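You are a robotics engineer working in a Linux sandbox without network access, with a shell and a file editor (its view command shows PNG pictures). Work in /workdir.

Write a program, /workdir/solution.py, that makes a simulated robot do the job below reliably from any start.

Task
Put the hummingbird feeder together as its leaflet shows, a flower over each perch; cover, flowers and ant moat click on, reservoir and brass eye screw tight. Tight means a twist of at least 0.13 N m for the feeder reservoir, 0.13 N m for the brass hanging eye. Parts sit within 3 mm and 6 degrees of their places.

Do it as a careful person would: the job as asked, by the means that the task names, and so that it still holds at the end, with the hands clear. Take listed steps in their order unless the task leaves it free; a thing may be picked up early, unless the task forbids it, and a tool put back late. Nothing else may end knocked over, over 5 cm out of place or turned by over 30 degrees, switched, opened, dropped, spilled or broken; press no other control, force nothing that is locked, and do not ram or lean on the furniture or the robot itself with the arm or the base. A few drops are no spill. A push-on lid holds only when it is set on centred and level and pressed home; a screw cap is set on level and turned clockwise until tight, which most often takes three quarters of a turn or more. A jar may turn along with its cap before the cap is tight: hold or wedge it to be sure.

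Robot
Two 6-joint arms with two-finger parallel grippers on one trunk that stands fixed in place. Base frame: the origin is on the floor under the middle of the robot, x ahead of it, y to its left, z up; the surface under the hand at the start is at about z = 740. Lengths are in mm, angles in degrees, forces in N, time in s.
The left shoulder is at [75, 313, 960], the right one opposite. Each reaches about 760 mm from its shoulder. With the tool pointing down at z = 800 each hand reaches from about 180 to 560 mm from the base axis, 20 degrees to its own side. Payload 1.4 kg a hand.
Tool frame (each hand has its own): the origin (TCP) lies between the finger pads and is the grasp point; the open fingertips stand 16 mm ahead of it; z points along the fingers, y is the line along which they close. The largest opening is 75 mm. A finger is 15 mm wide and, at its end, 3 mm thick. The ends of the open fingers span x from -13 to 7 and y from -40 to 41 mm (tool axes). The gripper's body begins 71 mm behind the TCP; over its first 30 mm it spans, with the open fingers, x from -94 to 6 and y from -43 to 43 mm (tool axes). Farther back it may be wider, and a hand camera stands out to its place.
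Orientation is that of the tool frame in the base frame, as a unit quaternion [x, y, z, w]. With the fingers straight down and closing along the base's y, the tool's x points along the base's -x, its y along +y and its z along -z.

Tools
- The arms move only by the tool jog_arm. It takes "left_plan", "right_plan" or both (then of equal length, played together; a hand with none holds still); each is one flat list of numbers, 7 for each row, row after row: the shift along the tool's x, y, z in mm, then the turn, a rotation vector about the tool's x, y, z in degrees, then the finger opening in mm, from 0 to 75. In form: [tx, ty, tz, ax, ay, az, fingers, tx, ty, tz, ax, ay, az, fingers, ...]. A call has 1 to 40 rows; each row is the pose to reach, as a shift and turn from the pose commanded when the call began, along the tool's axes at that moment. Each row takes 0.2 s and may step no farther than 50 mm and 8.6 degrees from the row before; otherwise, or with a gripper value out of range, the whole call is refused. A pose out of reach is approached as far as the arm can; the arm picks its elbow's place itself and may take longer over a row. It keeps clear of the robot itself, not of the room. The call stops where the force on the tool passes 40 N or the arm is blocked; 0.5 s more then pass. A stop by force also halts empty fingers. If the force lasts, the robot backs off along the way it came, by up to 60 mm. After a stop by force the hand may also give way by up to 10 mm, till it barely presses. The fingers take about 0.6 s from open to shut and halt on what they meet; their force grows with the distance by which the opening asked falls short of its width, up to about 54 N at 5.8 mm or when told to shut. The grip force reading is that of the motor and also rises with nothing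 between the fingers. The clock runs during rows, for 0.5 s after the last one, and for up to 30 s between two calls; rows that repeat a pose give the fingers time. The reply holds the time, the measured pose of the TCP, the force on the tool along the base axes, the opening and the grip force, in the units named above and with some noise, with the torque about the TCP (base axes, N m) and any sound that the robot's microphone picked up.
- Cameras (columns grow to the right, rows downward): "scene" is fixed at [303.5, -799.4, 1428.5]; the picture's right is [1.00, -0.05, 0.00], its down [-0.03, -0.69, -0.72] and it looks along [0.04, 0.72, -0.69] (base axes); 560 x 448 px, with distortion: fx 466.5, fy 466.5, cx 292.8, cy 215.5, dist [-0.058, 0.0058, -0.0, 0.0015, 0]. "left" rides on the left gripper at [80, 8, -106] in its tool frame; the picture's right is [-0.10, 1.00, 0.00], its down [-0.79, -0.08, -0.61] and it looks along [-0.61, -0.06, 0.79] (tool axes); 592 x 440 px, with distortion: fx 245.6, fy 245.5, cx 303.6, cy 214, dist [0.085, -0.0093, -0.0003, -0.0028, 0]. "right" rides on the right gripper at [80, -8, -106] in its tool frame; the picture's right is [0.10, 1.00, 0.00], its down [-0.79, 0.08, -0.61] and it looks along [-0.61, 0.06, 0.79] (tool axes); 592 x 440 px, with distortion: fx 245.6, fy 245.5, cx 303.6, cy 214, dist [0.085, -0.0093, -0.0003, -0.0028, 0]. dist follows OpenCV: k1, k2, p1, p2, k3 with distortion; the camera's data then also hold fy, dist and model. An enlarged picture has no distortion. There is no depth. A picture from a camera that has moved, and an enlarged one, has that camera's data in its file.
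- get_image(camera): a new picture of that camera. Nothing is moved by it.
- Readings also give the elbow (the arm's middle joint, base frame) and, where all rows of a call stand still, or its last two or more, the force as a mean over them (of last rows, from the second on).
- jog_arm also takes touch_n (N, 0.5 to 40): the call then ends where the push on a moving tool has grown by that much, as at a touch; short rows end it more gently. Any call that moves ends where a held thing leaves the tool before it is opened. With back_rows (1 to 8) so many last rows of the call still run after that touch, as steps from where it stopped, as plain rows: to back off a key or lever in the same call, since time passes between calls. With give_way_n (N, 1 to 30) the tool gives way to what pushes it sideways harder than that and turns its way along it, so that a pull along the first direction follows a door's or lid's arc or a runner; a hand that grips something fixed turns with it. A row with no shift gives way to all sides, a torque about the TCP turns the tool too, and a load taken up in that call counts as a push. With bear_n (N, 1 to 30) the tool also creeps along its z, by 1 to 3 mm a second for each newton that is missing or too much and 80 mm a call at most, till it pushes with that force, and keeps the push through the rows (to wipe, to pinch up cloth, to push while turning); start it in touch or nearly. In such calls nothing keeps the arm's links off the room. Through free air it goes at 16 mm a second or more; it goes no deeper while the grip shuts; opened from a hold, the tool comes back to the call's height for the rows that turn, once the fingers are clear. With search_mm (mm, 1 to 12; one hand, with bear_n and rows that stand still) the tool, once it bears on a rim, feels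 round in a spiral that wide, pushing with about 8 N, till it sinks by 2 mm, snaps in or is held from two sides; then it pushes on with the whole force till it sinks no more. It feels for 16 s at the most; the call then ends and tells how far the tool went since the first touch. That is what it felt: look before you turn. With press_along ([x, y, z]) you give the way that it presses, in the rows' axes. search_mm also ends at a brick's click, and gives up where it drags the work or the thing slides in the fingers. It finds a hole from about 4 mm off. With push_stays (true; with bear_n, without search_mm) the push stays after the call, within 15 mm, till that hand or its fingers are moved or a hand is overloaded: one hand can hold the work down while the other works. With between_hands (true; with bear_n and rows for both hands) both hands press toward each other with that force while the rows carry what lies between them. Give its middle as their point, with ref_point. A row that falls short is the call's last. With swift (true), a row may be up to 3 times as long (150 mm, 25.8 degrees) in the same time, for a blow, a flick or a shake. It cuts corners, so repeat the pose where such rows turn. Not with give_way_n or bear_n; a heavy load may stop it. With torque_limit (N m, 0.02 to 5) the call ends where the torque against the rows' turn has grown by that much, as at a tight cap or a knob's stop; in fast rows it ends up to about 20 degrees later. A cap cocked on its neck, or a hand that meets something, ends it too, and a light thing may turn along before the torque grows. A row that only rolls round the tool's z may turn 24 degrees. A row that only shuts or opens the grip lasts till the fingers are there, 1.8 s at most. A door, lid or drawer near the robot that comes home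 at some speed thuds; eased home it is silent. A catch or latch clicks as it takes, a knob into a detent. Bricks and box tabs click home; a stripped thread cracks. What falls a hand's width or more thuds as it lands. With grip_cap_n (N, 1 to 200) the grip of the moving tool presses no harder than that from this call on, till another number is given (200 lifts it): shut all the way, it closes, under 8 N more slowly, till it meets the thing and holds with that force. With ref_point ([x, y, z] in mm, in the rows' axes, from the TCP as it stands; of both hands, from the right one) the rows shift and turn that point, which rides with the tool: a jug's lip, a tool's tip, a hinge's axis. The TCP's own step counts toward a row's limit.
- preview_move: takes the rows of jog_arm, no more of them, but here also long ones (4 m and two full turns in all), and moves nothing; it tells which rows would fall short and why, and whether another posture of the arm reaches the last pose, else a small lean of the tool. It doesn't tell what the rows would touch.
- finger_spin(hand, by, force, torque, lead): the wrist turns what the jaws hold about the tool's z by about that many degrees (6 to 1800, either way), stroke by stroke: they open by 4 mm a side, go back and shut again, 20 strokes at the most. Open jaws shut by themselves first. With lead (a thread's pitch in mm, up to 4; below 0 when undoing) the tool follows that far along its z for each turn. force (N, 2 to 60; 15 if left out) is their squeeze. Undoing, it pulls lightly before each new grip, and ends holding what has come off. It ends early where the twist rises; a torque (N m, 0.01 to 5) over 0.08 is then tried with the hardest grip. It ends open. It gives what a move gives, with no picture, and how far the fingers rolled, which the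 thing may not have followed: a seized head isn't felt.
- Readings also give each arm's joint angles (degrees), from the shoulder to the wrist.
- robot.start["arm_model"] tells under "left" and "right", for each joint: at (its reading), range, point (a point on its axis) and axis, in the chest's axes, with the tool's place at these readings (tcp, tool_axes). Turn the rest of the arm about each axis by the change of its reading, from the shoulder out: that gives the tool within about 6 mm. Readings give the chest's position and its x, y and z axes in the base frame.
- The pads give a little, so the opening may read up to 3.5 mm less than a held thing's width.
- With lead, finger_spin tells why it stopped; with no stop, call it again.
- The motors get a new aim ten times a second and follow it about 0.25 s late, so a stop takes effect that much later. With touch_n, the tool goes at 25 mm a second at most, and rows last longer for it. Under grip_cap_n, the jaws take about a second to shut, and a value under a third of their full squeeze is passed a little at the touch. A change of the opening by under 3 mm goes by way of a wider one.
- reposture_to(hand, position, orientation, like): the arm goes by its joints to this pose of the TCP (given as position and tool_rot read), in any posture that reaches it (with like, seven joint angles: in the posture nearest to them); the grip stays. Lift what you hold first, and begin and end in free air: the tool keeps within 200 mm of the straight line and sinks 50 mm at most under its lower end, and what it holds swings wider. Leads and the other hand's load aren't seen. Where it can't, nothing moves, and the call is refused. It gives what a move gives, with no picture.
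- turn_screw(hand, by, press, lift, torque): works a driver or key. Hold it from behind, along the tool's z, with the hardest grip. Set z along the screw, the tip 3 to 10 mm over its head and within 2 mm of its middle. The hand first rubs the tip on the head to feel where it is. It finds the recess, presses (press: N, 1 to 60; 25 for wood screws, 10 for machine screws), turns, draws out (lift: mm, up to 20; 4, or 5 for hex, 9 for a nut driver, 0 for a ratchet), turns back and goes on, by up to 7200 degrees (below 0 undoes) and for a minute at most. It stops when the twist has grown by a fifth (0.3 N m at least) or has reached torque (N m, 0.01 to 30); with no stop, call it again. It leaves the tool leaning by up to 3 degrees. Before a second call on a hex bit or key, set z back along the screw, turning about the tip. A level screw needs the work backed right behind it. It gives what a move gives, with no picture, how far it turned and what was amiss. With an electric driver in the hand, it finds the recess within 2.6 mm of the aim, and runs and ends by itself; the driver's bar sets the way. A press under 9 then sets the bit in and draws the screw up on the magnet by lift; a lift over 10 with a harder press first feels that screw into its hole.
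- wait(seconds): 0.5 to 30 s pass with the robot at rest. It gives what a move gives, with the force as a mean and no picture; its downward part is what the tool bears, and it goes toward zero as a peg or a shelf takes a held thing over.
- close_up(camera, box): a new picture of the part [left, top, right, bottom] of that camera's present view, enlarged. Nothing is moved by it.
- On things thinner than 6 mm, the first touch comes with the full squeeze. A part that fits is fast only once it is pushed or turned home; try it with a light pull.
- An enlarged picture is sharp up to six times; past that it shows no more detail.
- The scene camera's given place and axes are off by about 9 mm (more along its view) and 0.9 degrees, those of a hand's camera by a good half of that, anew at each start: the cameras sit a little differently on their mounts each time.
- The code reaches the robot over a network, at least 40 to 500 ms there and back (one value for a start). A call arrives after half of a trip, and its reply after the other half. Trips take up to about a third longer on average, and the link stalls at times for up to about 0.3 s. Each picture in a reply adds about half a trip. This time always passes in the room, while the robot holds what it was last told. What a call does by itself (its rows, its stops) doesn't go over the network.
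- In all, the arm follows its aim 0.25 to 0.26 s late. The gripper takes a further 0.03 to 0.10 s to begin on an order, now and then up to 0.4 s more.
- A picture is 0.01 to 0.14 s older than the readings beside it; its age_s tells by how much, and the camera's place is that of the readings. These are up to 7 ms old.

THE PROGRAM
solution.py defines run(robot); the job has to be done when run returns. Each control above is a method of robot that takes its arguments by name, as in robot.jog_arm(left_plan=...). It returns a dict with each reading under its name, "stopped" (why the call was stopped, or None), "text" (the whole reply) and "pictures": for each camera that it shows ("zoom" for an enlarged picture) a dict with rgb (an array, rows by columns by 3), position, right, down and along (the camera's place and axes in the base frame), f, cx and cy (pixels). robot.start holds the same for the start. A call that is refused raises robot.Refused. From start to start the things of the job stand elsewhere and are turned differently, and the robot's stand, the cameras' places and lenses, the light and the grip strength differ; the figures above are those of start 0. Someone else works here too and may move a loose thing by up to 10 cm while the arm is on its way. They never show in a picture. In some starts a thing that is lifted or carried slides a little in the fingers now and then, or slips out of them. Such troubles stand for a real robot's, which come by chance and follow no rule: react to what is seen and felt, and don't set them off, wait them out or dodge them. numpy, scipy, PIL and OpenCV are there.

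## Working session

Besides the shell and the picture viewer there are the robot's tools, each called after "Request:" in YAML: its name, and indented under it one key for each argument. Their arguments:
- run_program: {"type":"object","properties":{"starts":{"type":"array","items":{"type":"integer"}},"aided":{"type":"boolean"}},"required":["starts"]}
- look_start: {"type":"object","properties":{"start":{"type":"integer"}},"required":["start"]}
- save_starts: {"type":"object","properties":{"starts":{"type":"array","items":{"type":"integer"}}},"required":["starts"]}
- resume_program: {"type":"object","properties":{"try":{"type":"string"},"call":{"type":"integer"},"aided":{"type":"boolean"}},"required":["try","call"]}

Start 0 reads:
time: 0.0
left_position: [306.8, 543.4, 958.1]
left_tool_rot: [-0.009, 1.0, 0.012, 0.005]
left_wrist_force: [-0.2, 0.0, 0.4]
left_ft_torque: [0.02, -0.01, 0.01]
left_width: 75.0
left_grip_force: 0.0
left_joint angles: [-39.7, 22.7, 0.0, 82.2, 73.8, 90.8, -38.7]
left_elbow: [154.4, 378.9, 1203.9]
right_position: [314.6, -117.4, 956.5]
right_tool_rot: [-0.009, 1.0, -0.001, 0.01]
right_wrist_force: [-0.7, 0.8, -0.6]
right_ft_torque: [0.0, -0.01, 0.01]
right_width: 75.1
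right_grip_force: 0.0
right_joint angles: [31.9, 16.5, 0.0, 90.8, 71.8, 90.6, 30.9]
right_elbow: [138.3, -247.2, 1214.9]
chest position: [0.1, 0.3, 960.0]
chest axes: [[1.0, -0.0004, 0.0], [0.0004, 1.0, 0.0], [0.0, 0.0, 1.0]]
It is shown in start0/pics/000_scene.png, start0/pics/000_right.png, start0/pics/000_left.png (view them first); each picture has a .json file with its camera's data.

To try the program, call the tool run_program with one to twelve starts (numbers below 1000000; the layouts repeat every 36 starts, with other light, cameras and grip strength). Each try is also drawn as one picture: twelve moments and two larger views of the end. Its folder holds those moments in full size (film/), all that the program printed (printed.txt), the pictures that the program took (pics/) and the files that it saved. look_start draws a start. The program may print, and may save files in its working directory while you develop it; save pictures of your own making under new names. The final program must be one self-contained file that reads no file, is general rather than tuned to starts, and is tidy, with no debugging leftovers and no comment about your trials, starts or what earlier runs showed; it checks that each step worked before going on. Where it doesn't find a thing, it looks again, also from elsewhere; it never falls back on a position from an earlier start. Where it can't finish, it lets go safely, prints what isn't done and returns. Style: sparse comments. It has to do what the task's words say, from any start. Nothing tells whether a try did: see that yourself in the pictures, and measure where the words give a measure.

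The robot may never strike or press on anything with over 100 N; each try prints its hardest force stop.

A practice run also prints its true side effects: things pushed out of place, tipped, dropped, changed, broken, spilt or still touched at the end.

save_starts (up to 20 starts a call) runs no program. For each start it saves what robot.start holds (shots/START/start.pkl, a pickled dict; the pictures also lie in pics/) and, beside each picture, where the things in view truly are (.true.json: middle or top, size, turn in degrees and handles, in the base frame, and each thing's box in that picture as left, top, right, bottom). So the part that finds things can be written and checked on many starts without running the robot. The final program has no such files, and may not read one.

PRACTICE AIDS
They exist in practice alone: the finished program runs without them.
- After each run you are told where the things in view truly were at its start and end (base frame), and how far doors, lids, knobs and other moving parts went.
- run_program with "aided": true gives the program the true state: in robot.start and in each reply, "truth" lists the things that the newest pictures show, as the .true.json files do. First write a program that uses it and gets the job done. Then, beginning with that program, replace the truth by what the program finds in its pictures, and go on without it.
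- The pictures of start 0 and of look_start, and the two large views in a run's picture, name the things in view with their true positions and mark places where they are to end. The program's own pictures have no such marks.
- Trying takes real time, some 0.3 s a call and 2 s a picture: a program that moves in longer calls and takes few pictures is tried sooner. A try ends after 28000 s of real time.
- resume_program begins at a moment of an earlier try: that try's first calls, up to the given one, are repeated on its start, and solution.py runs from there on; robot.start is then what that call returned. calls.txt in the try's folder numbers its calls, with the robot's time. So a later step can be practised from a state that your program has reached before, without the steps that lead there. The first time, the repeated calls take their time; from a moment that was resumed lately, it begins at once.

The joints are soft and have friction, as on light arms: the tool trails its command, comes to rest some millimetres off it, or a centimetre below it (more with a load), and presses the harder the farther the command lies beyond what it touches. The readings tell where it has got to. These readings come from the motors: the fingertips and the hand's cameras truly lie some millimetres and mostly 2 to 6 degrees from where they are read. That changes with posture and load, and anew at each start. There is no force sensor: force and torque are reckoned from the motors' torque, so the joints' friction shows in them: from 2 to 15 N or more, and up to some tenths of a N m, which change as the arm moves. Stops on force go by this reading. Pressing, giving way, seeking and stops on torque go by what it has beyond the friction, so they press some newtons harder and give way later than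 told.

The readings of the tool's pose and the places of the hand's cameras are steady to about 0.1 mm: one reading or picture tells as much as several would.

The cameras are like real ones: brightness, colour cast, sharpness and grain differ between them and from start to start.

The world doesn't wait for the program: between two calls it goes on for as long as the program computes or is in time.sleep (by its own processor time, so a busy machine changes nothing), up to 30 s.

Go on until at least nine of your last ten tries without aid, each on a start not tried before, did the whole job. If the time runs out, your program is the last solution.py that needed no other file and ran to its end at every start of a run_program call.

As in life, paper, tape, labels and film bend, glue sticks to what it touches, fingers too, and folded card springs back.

```bash
cd /workdir; ls -laR . | head -50; cat start0/pics/*.json; nproc; free -g; python3 -c "import cv2, scipy, numpy; print(cv2.__version__, scipy.__version__, numpy.__version__)"; pip list 2>/dev/null
```

```text
.:
total 16
drwxr-xr-x  4 agent agent 4096 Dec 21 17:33 .
drwxr-xr-x 22 root  root  4096 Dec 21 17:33 ..
drwxr-xr-x  2 agent agent 4096 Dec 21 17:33 pics
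drwxr-xr-x  3 agent agent 4096 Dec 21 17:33 start0

./pics:
total 8
drwxr-xr-x 2 agent agent 4096 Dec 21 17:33 .
drwxr-xr-x 4 agent agent 4096 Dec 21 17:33 ..

./start0:
total 12
drwxr-xr-x 3 agent agent 4096 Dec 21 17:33 .
drwxr-xr-x 4 agent agent 4096 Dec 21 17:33 ..
drwxr-xr-x 2 agent agent 4096 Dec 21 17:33 pics

./start0/pics:
total 972
drwxr-xr-x 2 agent agent   4096 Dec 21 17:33 .
drwxr-xr-x 3 agent agent   4096 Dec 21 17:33 ..
-rw-r--r-- 1 agent agent    276 Jan  1  1970 000_left.json
-rw-r--r-- 1 agent agent 310330 Jan  1  1970 000_left.png
-rw-r--r-- 1 agent agent    276 Jan  1  1970 000_right.json
-rw-r--r-- 1 agent agent 325408 Jan  1  1970 000_right.png
-rw-r--r-- 1 agent agent    272 Jan  1  1970 000_scene.json
-rw-r--r-- 1 agent agent 334896 Jan  1  1970 000_scene.png
{"position": [225.4, 547.0, 1063.6], "right": [0.0803, 0.9964, 0.0262], "down": [0.7825, -0.0793, 0.6176], "along": [0.6175, -0.0291, -0.7861], "f": 245.6, "cx": 303.6, "cy": 214.0, "fy": 245.5, "dist": [0.085, -0.0093, -0.0003, -0.0028, 0], "model": "radial", "age_s": 0.029}{"position": [231.7, -126.4, 1060.4], "right": [-0.1136, 0.9935, -0.0031], "down": [0.7734, 0.0903, 0.6275], "along": [0.6238, 0.069, -0.7786], "f": 245.6, "cx": 303.6, "cy": 214.0, "fy": 245.5, "dist": [0.085, -0.0093, -0.0003, -0.0028, 0], "model": "radial", "age_s": 0.052}{"position": [303.5, -799.4, 1428.5], "right": [0.9988, -0.0493, 0.0], "down": [-0.0341, -0.6908, -0.7223], "along": [0.0356, 0.7214, -0.6916], "f": 466.5, "cx": 292.8, "cy": 215.5, "fy": 466.5, "dist": [-0.058, 0.0058, -0.0, 0.0015, 0], "model": "radial", "age_s": 0.086}2
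               total        used        free      shared  buff/cache   available
Mem:               3           0           3           0           0           3
Swap:              0           0           0
4.12.0 1.16.1 2.3.5
```

View /workdir/start0/pics/000_scene.png

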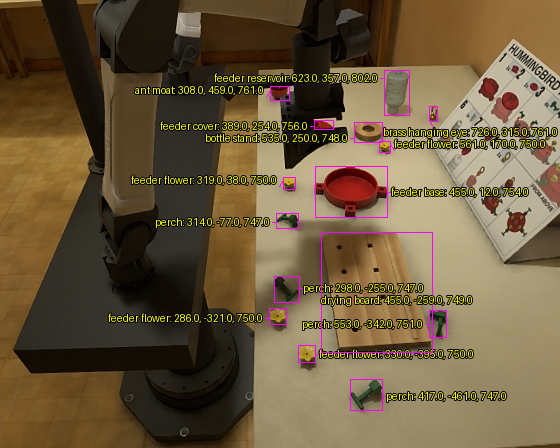

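View /workdir/start0/pics/000_right.png

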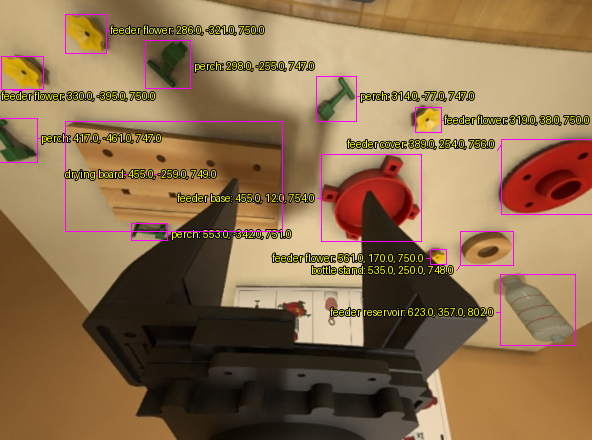

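View /workdir/start0/pics/000_left.png

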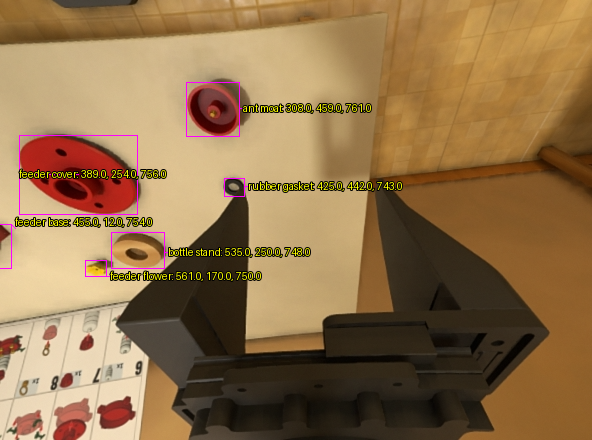

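Request:
save_starts:
  starts: [0,1,2,3,4,5,6,7,8,9,10,11,12,13,14,15,16,17,18,19]

```text
shots/0: start.pkl, pics/000_scene.true.json, pics/000_right.true.json, pics/000_left.true.json
shots/1: start.pkl, pics/000_scene.true.json, pics/000_right.true.json, pics/000_left.true.json
shots/2: start.pkl, pics/000_scene.true.json, pics/000_right.true.json, pics/000_left.true.json
shots/3: start.pkl, pics/000_scene.true.json, pics/000_right.true.json, pics/000_left.true.json
shots/4: start.pkl, pics/000_scene.true.json, pics/000_right.true.json, pics/000_left.true.json
shots/5: start.pkl, pics/000_scene.true.json, pics/000_right.true.json, pics/000_left.true.json
shots/6: start.pkl, pics/000_scene.true.json, pics/000_right.true.json, pics/000_left.true.json
shots/7: start.pkl, pics/000_scene.true.json, pics/000_right.true.json, pics/000_left.true.json
shots/8: start.pkl, pics/000_scene.true.json, pics/000_right.true.json, pics/000_left.true.json
shots/9: start.pkl, pics/000_scene.true.json, pics/000_right.true.json, pics/000_left.true.json
shots/10: start.pkl, pics/000_scene.true.json, pics/000_right.true.json, pics/000_left.true.json
shots/11: start.pkl, pics/000_scene.true.json, pics/000_right.true.json, pics/000_left.true.json
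shots/12: start.pkl, pics/000_scene.true.json, pics/000_right.true.json, pics/000_left.true.json
shots/13: start.pkl, pics/000_scene.true.json, pics/000_right.true.json, pics/000_left.true.json
shots/14: start.pkl, pics/000_scene.true.json, pics/000_right.true.json, pics/000_left.true.json
shots/15: start.pkl, pics/000_scene.true.json, pics/000_right.true.json, pics/000_left.true.json
shots/16: start.pkl, pics/000_scene.true.json, pics/000_right.true.json, pics/000_left.true.json
shots/17: start.pkl, pics/000_scene.true.json, pics/000_right.true.json, pics/000_left.true.json
shots/18: start.pkl, pics/000_scene.true.json, pics/000_right.true.json, pics/000_left.true.json
shots/19: start.pkl, pics/000_scene.true.json, pics/000_right.true.json, pics/000_left.true.json
```

```bash
cd /workdir; cat > solution.py <<'EOF'
def run(robot):
    print({k:v for k,v in robot.start.items() if k not in('pictures',)})
    print([m for m in dir(robot) if not m.startswith('__')])
    for box in ([420,30,560,270],[460,30,560,130],[440,90,540,190],[440,170,560,270],[300,150,400,230],[310,220,450,360],[340,60,450,160]):
        r=robot.close_up(camera='scene',box=box)
        print(r['text'], {k:(v if k!='rgb' else v.shape) for k,v in r['pictures']['zoom'].items()})
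    for box in ([310,140,430,250],[490,130,592,230],[300,60,380,130],[50,0,200,100],[450,220,592,360]):
        r=robot.close_up(camera='right',box=box)
    for box in ([170,70,260,140],[10,120,150,220],[200,160,270,210],[0,290,160,440]):
        r=robot.close_up(camera='left',box=box)
EOF
```

```text
(no output)
```

Request:
run_program:
  starts: [0]
  aided: true

```text
start 0: the program ran to its end; ended at 1 s after 16 calls; force stops 0; side effects: none; picture: runs/002_start0/film.png
truly, at the start (base frame, mm): feeder base middle [455.0, 12.0, 754.0], turned -98.0 degrees; perch middle [417.0, -461.0, 747.0], turned -153.0 degrees; perch middle [553.0, -342.0, 751.0], turned -111.0 degrees; perch middle [298.0, -255.0, 747.0], turned -45.0 degrees; perch middle [314.0, -77.0, 747.0], turned 137.0 degrees; rubber gasket middle [425.0, 442.0, 743.0], turned 1.0 degrees; feeder cover middle [389.0, 254.0, 756.0], turned -96.0 degrees; feeder flower middle [561.0, 170.0, 750.0], turned -179.0 degrees; feeder flower middle [319.0, 38.0, 750.0], turned -5.0 degrees; feeder flower middle [286.0, -321.0, 750.0], turned 4.0 degrees; feeder flower middle [330.0, -395.0, 750.0], turned 65.0 degrees; feeder reservoir middle [623.0, 357.0, 802.0], turned 103.0 degrees; ant moat middle [308.0, 459.0, 761.0], turned -8.0 degrees; brass hanging eye middle [726.0, 315.0, 761.0], turned 99.0 degrees; drying board middle [455.0, -259.0, 749.0], turned -89.0 degrees; bottle stand middle [535.0, 250.0, 748.0], turned -90.0 degrees
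truly, at the end (base frame, mm): feeder base middle [455.0, 12.0, 754.0], turned -98.0 degrees; perch middle [417.0, -461.0, 747.0], turned -153.0 degrees; perch middle [553.0, -342.0, 751.0], turned -111.0 degrees; perch middle [298.0, -255.0, 747.0], turned -45.0 degrees; perch middle [314.0, -77.0, 747.0], turned 137.0 degrees; rubber gasket middle [425.0, 442.0, 743.0], turned 1.0 degrees; feeder cover middle [389.0, 254.0, 756.0], turned -96.0 degrees; feeder flower middle [561.0, 170.0, 750.0], turned -179.0 degrees; feeder flower middle [319.0, 38.0, 750.0], turned -5.0 degrees; feeder flower middle [286.0, -321.0, 750.0], turned 4.0 degrees; feeder flower middle [330.0, -395.0, 750.0], turned 65.0 degrees; feeder reservoir middle [623.0, 357.0, 802.0], turned 103.0 degrees; ant moat middle [308.0, 459.0, 761.0], turned -8.0 degrees; brass hanging eye middle [726.0, 315.0, 761.0], turned 99.0 degrees; drying board middle [455.0, -259.0, 749.0], turned -89.0 degrees; bottle stand middle [535.0, 250.0, 748.0], turned -90.0 degrees
1.0], [-0.528, 0.8492, 0.0], [0.0, 0.0, 0.0], [-0.528, 0.8492, 0.0], [-0.528, 0.8492, 0.0], [-0.8491, -0.5279, -0.0164], [0.0199, -0.0009, -0.9998]], 'slides': [False, False, False, False, False, False, False], 'tcp': [314.6, -117.3, -3.4], 'tool_axes': [[-0.9997, -0.0176, -0.0199], [-0.0175, 0.9998, -0.0012], [0.0199, -0.0009, -0.9998]]}}}
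['Refused', '_answer', '_n', 'start']
1.81 times; it has an f, cx and cy of its own {'position': array([ 303.5, -799.4, 1428.5]), 'right': array([ 0.9988, -0.0493,  0.    ]), 'down': array([-0.0341, -0.6908, -0.7223]), 'along': array([ 0.0356,  0.7214, -0.6916]), 'f': 844.5, 'cx': 4.7, 'cy': 344.9, 'age_s': 0.099, 'rgb': (445, 560, 3)}
4.27 times; it has an f, cx and cy of its own {'position': array([ 303.5, -799.4, 1428.5]), 'right': array([ 0.9988, -0.0493,  0.    ]), 'down': array([-0.0341, -0.6908, -0.7223]), 'along': array([ 0.0356,  0.7214, -0.6916]), 'f': 1990.6, 'cx': -664.5, 'cy': 813.1, 'age_s': 0.065, 'rgb': (445, 560, 3)}
4.35 times; it has an f, cx and cy of its own {'position': array([ 303.5, -799.4, 1428.5]), 'right': array([ 0.9988, -0.0493,  0.    ]), 'down': array([-0.0341, -0.6908, -0.7223]), 'along': array([ 0.0356,  0.7214, -0.6916]), 'f': 2031.4, 'cx': -590.2, 'cy': 556.9, 'age_s': 0.078, 'rgb': (445, 560, 3)}
4.37 times; it has an f, cx and cy of its own {'position': array([ 303.5, -799.4, 1428.5]), 'right': array([ 0.9988, -0.0493,  0.    ]), 'down': array([-0.0341, -0.6908, -0.7223]), 'along': array([ 0.0356,  0.7214, -0.6916]), 'f': 2040.0, 'cx': -637.9, 'cy': 202.7, 'age_s': 0.101, 'rgb': (445, 560, 3)}
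5.55 times; it has an f, cx and cy of its own {'position': array([ 303.5, -799.4, 1428.5]), 'right': array([ 0.9988, -0.0493,  0.    ]), 'down': array([-0.0341, -0.6908, -0.7223]), 'along': array([ 0.0356,  0.7214, -0.6916]), 'f': 2589.4, 'cx': -38.6, 'cy': 364.6, 'age_s': 0.057, 'rgb': (445, 560, 3)}
3.15 times; it has an f, cx and cy of its own {'position': array([ 303.5, -799.4, 1428.5]), 'right': array([ 0.9988, -0.0493,  0.    ]), 'down': array([-0.0341, -0.6908, -0.7223]), 'along': array([ 0.0356,  0.7214, -0.6916]), 'f': 1467.5, 'cx': 3.0, 'cy': -14.3, 'age_s': 0.08, 'rgb': (445, 560, 3)}
4.38 times; it has an f, cx and cy of its own {'position': array([ 303.5, -799.4, 1428.5]), 'right': array([ 0.9988, -0.0493,  0.    ]), 'down': array([-0.0341, -0.6908, -0.7223]), 'along': array([ 0.0356,  0.7214, -0.6916]), 'f': 2041.8, 'cx': -171.3, 'cy': 688.7, 'age_s': 0.093, 'rgb': (445, 560, 3)}
```

```bash
cd /workdir; ls -R runs | head -80; cat runs/002_start0/printed.txt | head -c 9000; cat runs/002_start0/calls.txt
```

```text
runs:
002_start0

runs/002_start0:
calls.txt
film
film.png
pics
printed.txt
solution.py

runs/002_start0/film:
00_0s.png
01_0s.png
02_0s.png
03_0s.png
04_0s.png
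05_0s.png
06_1s.png
07_1s.png
08_1s.png
09_1s.png
10_1s.png
11_1s.png

runs/002_start0/pics:
000_left.json
000_left.png
000_right.json
000_right.png
000_scene.json
000_scene.png
001_zoom.json
001_zoom.png
002_zoom.json
002_zoom.png
003_zoom.json
003_zoom.png
004_zoom.json
004_zoom.png
005_zoom.json
005_zoom.png
006_zoom.json
006_zoom.png
007_zoom.json
007_zoom.png
008_zoom.json
008_zoom.png
009_zoom.json
009_zoom.png
010_zoom.json
010_zoom.png
011_zoom.json
011_zoom.png
012_zoom.json
012_zoom.png
013_zoom.json
013_zoom.png
014_zoom.json
014_zoom.png
015_zoom.json
015_zoom.png
016_zoom.json
016_zoom.png
{'stopped': None, 'text': 'time: 0.0\nleft_position: [306.8, 543.4, 958.1]\nleft_tool_rot: [-0.009, 1.0, 0.012, 0.005]\nleft_wrist_force: [-0.2, 0.0, 0.4]\nleft_ft_torque: [0.02, -0.01, 0.01]\nleft_width: 75.0\nleft_grip_force: 0.0\nleft_joint angles: [-39.7, 22.7, 0.0, 82.2, 73.8, 90.8, -38.7]\nleft_elbow: [154.4, 378.9, 1203.9]\nright_position: [314.6, -117.4, 956.5]\nright_tool_rot: [-0.009, 1.0, -0.001, 0.01]\nright_wrist_force: [-0.7, 0.8, -0.6]\nright_ft_torque: [0.0, -0.01, 0.01]\nright_width: 75.1\nright_grip_force: 0.0\nright_joint angles: [31.9, 16.5, 0.0, 90.8, 71.8, 90.6, 30.9]\nright_elbow: [138.3, -247.2, 1214.9]\nchest position: [0.1, 0.3, 960.0]\nchest axes: [[1.0, -0.0004, 0.0], [0.0004, 1.0, 0.0], [0.0, 0.0, 1.0]]', 'time': 0.0, 'left_position': [306.8, 543.4, 958.1], 'left_tool_rot': [-0.009, 1.0, 0.012, 0.005], 'left_wrist_force': [-0.2, 0.0, 0.4], 'left_ft_torque': [0.02, -0.01, 0.01], 'left_width': 75.0, 'left_grip_force': 0.0, 'left_joint angles': [-39.7, 22.7, 0.0, 82.2, 73.8, 90.8, -38.7], 'left_elbow': [154.4, 378.9, 1203.9], 'right_position': [314.6, -117.4, 956.5], 'right_tool_rot': [-0.009, 1.0, -0.001, 0.01], 'right_wrist_force': [-0.7, 0.8, -0.6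], 'right_ft_torque': [0.0, -0.01, 0.01], 'right_width': 75.1, 'right_grip_force': 0.0, 'right_joint angles': [31.9, 16.5, 0.0, 90.8, 71.8, 90.6, 30.9], 'right_elbow': [138.3, -247.2, 1214.9], 'chest position': [0.1, 0.3, 960.0], 'chest axes': [[1.0, -0.0004, 0.0], [0.0004, 1.0, 0.0], [0.0, 0.0, 1.0]], 'truth': [{'name': 'feeder base', 'centre': [455.0, 12.0, 754.0], 'size': [159.0, 159.0, 28.0], 'yaw': -98.0, 'tilt': 0, 'foot_top_z': [740.0, 768.0]}, {'name': 'perch', 'centre': [417.0, -461.0, 747.0], 'size': [45.0, 30.0, 26.0], 'yaw': -153.0, 'tilt': 23, 'foot_top_z': [726.0, 768.0]}, {'name': 'perch', 'centre': [553.0, -342.0, 751.0], 'size': [45.0, 30.0, 26.0], 'yaw': -111.0, 'tilt': 90, 'foot_top_z': [732.0, 771.0]}, {'name': 'perch', 'centre': [298.0, -255.0, 747.0], 'size': [45.0, 30.0, 26.0], 'yaw': -45.0, 'tilt': 23, 'foot_top_z': [726.0, 768.0]}, {'name': 'perch', 'centre': [314.0, -77.0, 747.0], 'size': [45.0, 30.0, 26.0], 'yaw': 137.0, 'tilt': 23, 'foot_top_z': [726.0, 768.0]}, {'name': 'rubber gasket', 'centre': [425.0, 442.0, 743.0], 'size': [29.0, 29.0, 6.0], 'yaw': 1.0, 'tilt': 0, 'foot_top_z': [740.0, 746.0]}, {'name': 'feeder cover', 'centre': [389.0, 254.0, 756.0], 'size': [119.0, 119.0, 33.0], 'yaw': -96.0, 'tilt': 0, 'foot_top_z': [740.0, 773.0]}, {'name': 'feeder flower', 'centre': [561.0, 170.0, 750.0], 'size': [26.0, 26.0, 21.0], 'yaw': -179.0, 'tilt': 0, 'foot_top_z': [740.0, 761.0]}, {'name': 'feeder flower', 'centre': [319.0, 38.0, 750.0], 'size': [26.0, 26.0, 21.0], 'yaw': -5.0, 'tilt': 0, 'foot_top_z': [740.0, 761.0]}, {'name': 'feeder flower', 'centre': [286.0, -321.0, 750.0], 'size': [26.0, 26.0, 21.0], 'yaw': 4.0, 'tilt': 0, 'foot_top_z': [740.0, 761.0]}, {'name': 'feeder flower', 'centre': [330.0, -395.0, 750.0], 'size': [26.0, 26.0, 21.0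], 'yaw': 65.0, 'tilt': 0, 'foot_top_z': [740.0, 761.0]}, {'name': 'feeder reservoir', 'centre': [623.0, 357.0, 802.0], 'size': [56.0, 56.0, 124.0], 'yaw': 103.0, 'tilt': 0, 'foot_top_z': [740.0, 864.0]}, {'name': 'ant moat', 'centre': [308.0, 459.0, 761.0], 'size': [53.0, 53.0, 42.0], 'yaw': -8.0, 'tilt': 0, 'foot_top_z': [740.0, 782.0]}, {'name': 'brass hanging eye', 'centre': [726.0, 315.0, 761.0], 'size': [31.0, 18.0, 41.0], 'yaw': 99.0, 'tilt': 0, 'foot_top_z': [740.0, 781.0]}, {'name': 'drying board', 'centre': [455.0, -259.0, 749.0], 'size': [250.0, 150.0, 19.0], 'yaw': -89.0, 'tilt': 0, 'foot_top_z': [740.0, 759.0]}, {'name': 'bottle stand', 'centre': [535.0, 250.0, 748.0], 'size': [72.0, 72.0, 17.0], 'yaw': -90.0, 'tilt': 0, 'foot_top_z': [740.0, 757.0]}], 'arm_model': {'left': {'at': [-39.73, 22.7, 0.0, 82.18, 73.79, 90.78, -38.67], 'range': [[-148.0, 173.0], [-88.0, 118.0], [0.0, 0.0], [2.0, 175.0], [-88.0, 88.0], [2.0, 178.0], [-118.0, 118.0]], 'point': [[60.0, 300.0, -40.9], [75.4, 312.8, 0.0], [75.4, 312.8, 0.0], [153.7, 377.9, 243.6], [347.7, 539.1, 238.7], [379.4, 565.4, 165.6], [349.3, 541.1, 129.4]], 'axis': [[0.0, 0.0, -1.0], [-0.6392, 0.7691, 0.0], [0.0, 0.0, 0.0], [-0.6392, 0.7691, 0.0], [-0.6392, 0.7691, 0.0], [0.7689, 0.639, 0.0234], [-0.0092, -0.0254, 0.9996]], 'slides': [False, False, False, False, False, False, False], 'tcp': [306.5, 543.6, -2.0], 'tool_axes': [[-0.9998, -0.0186, -0.0097], [-0.0188, 0.9995, 0.0253], [0.0092, 0.0254, -0.9996]]}, 'right': {'at': [31.87, 16.45, 0.0, 90.81, 71.79, 90.65, 30.86], 'range': [[-148.0, 173.0], [-88.0, 118.0], [0.0, 0.0], [2.0, 175.0], [-88.0, 88.0], [2.0, 178.0], [-118.0, 118.0]], 'point': [[60.0, -300.0, -40.9], [77.0, -289.4, 0.0], [77.0, -289.4, 0.0], [140.5, -249.9, 253.2], [354.3, -117.0, 237.8], [388.9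, -95.5, 164.4], [356.0, -116.4, 128.5]], 'axis': [[0.0, 0.0, 1.0], [-0.528, 0.8492, 0.0], [0.0, 0.0, 0.0], [-0.528, 0.8492, 0.0], [-0.528, 0.8492, 0.0], [-0.8491, -0.5279, -0.0164], [0.0199, -0.0009, -0.9998]], 'slides': [False, False, False, False, False, False, False], 'tcp': [314.6, -117.3, -3.4], 'tool_axes': [[-0.9997, -0.0176, -0.0199], [-0.0175, 0.9998, -0.0012], [0.0199, -0.0009, -0.9998]]}}}
['Refused', '_answer', '_n', 'start']
1.81 times; it has an f, cx and cy of its own {'position': array([ 303.5, -799.4, 1428.5]), 'right': array([ 0.9988, -0.0493,  0.    ]), 'down': array([-0.0341, -0.6908, -0.7223]), 'along': array([ 0.0356,  0.7214, -0.6916]), 'f': 844.5, 'cx': 4.7, 'cy': 344.9, 'age_s': 0.099, 'rgb': (445, 560, 3)}
4.27 times; it has an f, cx and cy of its own {'position': array([ 303.5, -799.4, 1428.5]), 'right': array([ 0.9988, -0.0493,  0.    ]), 'down': array([-0.0341, -0.6908, -0.7223]), 'along': array([ 0.0356,  0.7214, -0.6916]), 'f': 1990.6, 'cx': -664.5, 'cy': 813.1, 'age_s': 0.065, 'rgb': (445, 560, 3)}
4.35 times; it has an f, cx and cy of its own {'position': array([ 303.5, -799.4, 1428.5]), 'right': array([ 0.9988, -0.0493,  0.    ]), 'down': array([-0.0341, -0.6908, -0.7223]), 'along': array([ 0.0356,  0.7214, -0.6916]), 'f': 2031.4, 'cx': -590.2, 'cy': 556.9, 'age_s': 0.078, 'rgb': (445, 560, 3)}
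4.37 times; it has an f, cx and cy of its own {'position': array([ 303.5, -799.4, 1428.5]), 'right': array([ 0.9988, -0.0493,  0.    ]), 'down': array([-0.0341, -0.6908, -0.7223]), 'along': array([ 0.0356,  0.7214, -0.6916]), 'f': 2040.0, 'cx': -637.9, 'cy': 202.7, 'age_s': 0.101, 'rgb': (445, 560, 3)}
5.55 times; it has an f, cx and cy of its own {'position': array([ 303.5, -799.4, 1428.5]), 'right': array([ 0.9988, -0.0493,  0.    ]), 'down': array([-0.0341, -0.6908, -0.7223]), 'along': array([ 0.0356,  0.7214, -0.6916]), 'f': 2589.4, 'cx': -38.6, 'cy': 364.6, 'age_s': 0.057, 'rgb': (445, 560, 3)}
3.15 times; it has an f, cx and cy of its own {'position': array([ 303.5, -799.4, 1428.5]), 'right': array([ 0.9988, -0.0493,  0.    ]), 'down': array([-0.0341, -0.6908, -0.7223]), 'along': array([ 0.0356,  0.7214, -0.6916]), 'f': 1467.5, 'cx': 3.0, 'cy': -14.3, 'age_s': 0.08, 'rgb': (445, 560, 3)}
4.38 times; it has an f, cx and cy of its own {'position': array([ 303.5, -799.4, 1428.5]), 'right': array([ 0.9988, -0.0493,  0.    ]), 'down': array([-0.0341, -0.6908, -0.7223]), 'along': array([ 0.0356,  0.7214, -0.6916]), 'f': 2041.8, 'cx': -171.3, 'cy': 688.7, 'age_s': 0.093, 'rgb': (445, 560, 3)}
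1 0.1 s close_up
2 0.2 s close_up
3 0.3 s close_up
4 0.3 s close_up
5 0.4 s close_up
6 0.5 s close_up
7 0.6 s close_up
8 0.7 s close_up
9 0.8 s close_up
10 0.9 s close_up
11 1.0 s close_up
12 1.1 s close_up
13 1.1 s close_up
14 1.2 s close_up
15 1.3 s close_up
16 1.4 s close_up
```

View /workdir/runs/002_start0/film.png

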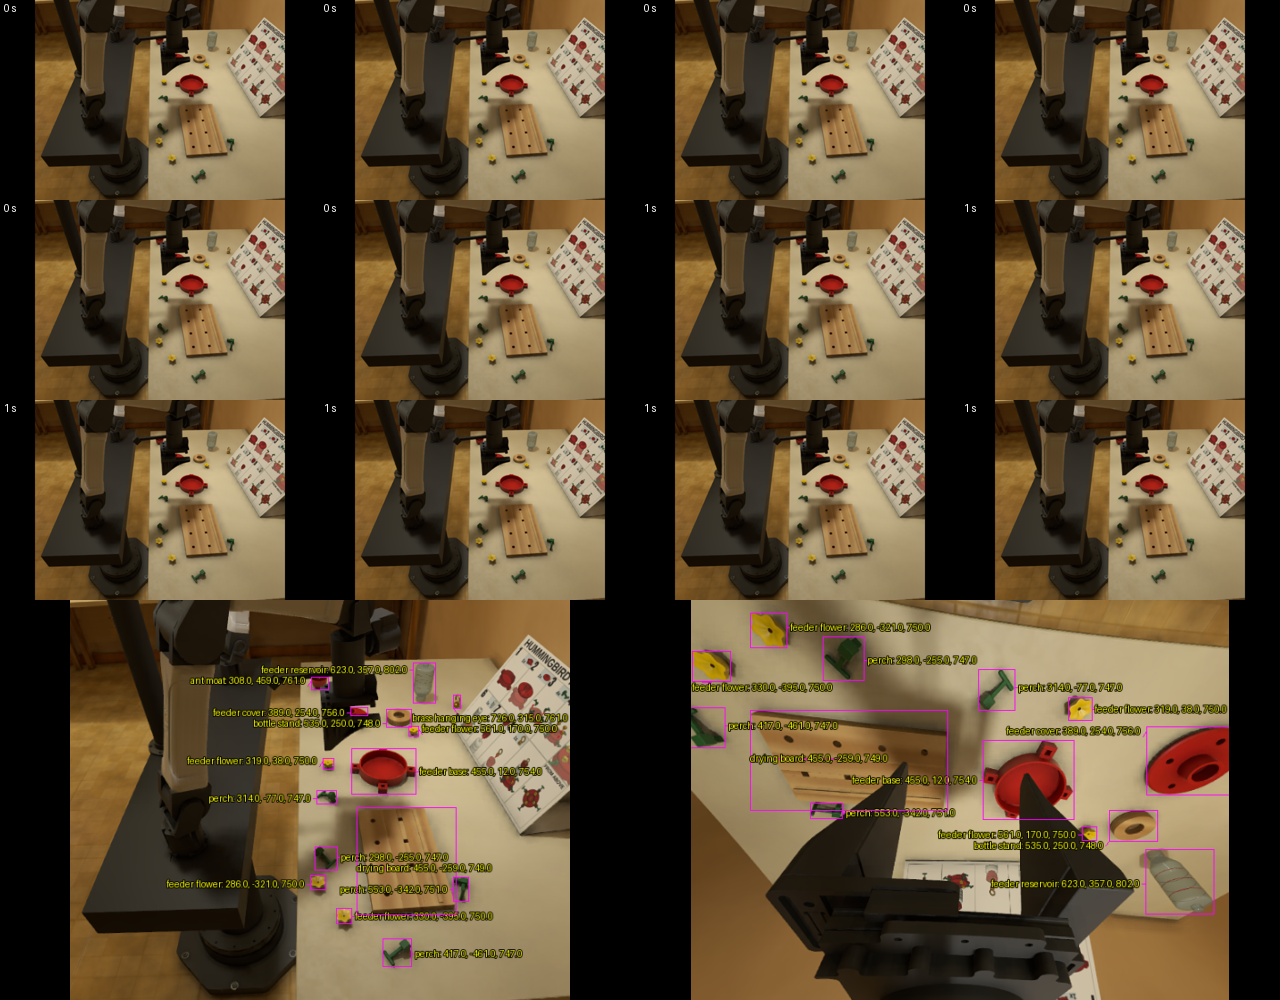

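```bash
cd /workdir; mkdir -p tmp; cat > mont.py <<'EOF'
import sys, cv2, numpy as np
def mont(files, out, cols=2, w=None, labels=True):
    ims=[cv2.imread(f) if isinstance(f,str) else f for f in files]
    if w: ims=[cv2.resize(i,(w,int(i.shape[0]*w/i.shape[1])),interpolation=cv2.INTER_AREA if w<i.shape[1] else cv2.INTER_CUBIC) for i in ims]
    H=max(i.shape[0] for i in ims); W=max(i.shape[1] for i in ims)
    rows=(len(ims)+cols-1)//cols
    o=np.zeros((rows*H,cols*W,3),np.uint8)
    for k,i in enumerate(ims):
        r,c=divmod(k,cols); o[r*H:r*H+i.shape[0],c*W:c*W+i.shape[1]]=i
        if labels and isinstance(files[k],str): cv2.putText(o,'/'.join(files[k].split('/')[-3:])[-28:],(c*W+3,r*H+12),0,0.4,(255,255,0),1)
    cv2.imwrite(out,o)
if __name__=='__main__':
    out=sys.argv[1]; cols=int(sys.argv[2]); w=int(sys.argv[3]) or None
    mont(sys.argv[4:],out,cols,w)
EOF
P=runs/002_start0/pics; python3 mont.py tmp/a.png 2 0 $P/00{1,2,3,4}_zoom.png;  python3 mont.py tmp/b.png 3 0 $P/00{5,6,7,8,9}_zoom.png $P/010_zoom.png; python3 mont.py tmp/c.png 3 0 $P/01{1,2,3,4,5,6}_zoom.png
```

```text
(no output)
```

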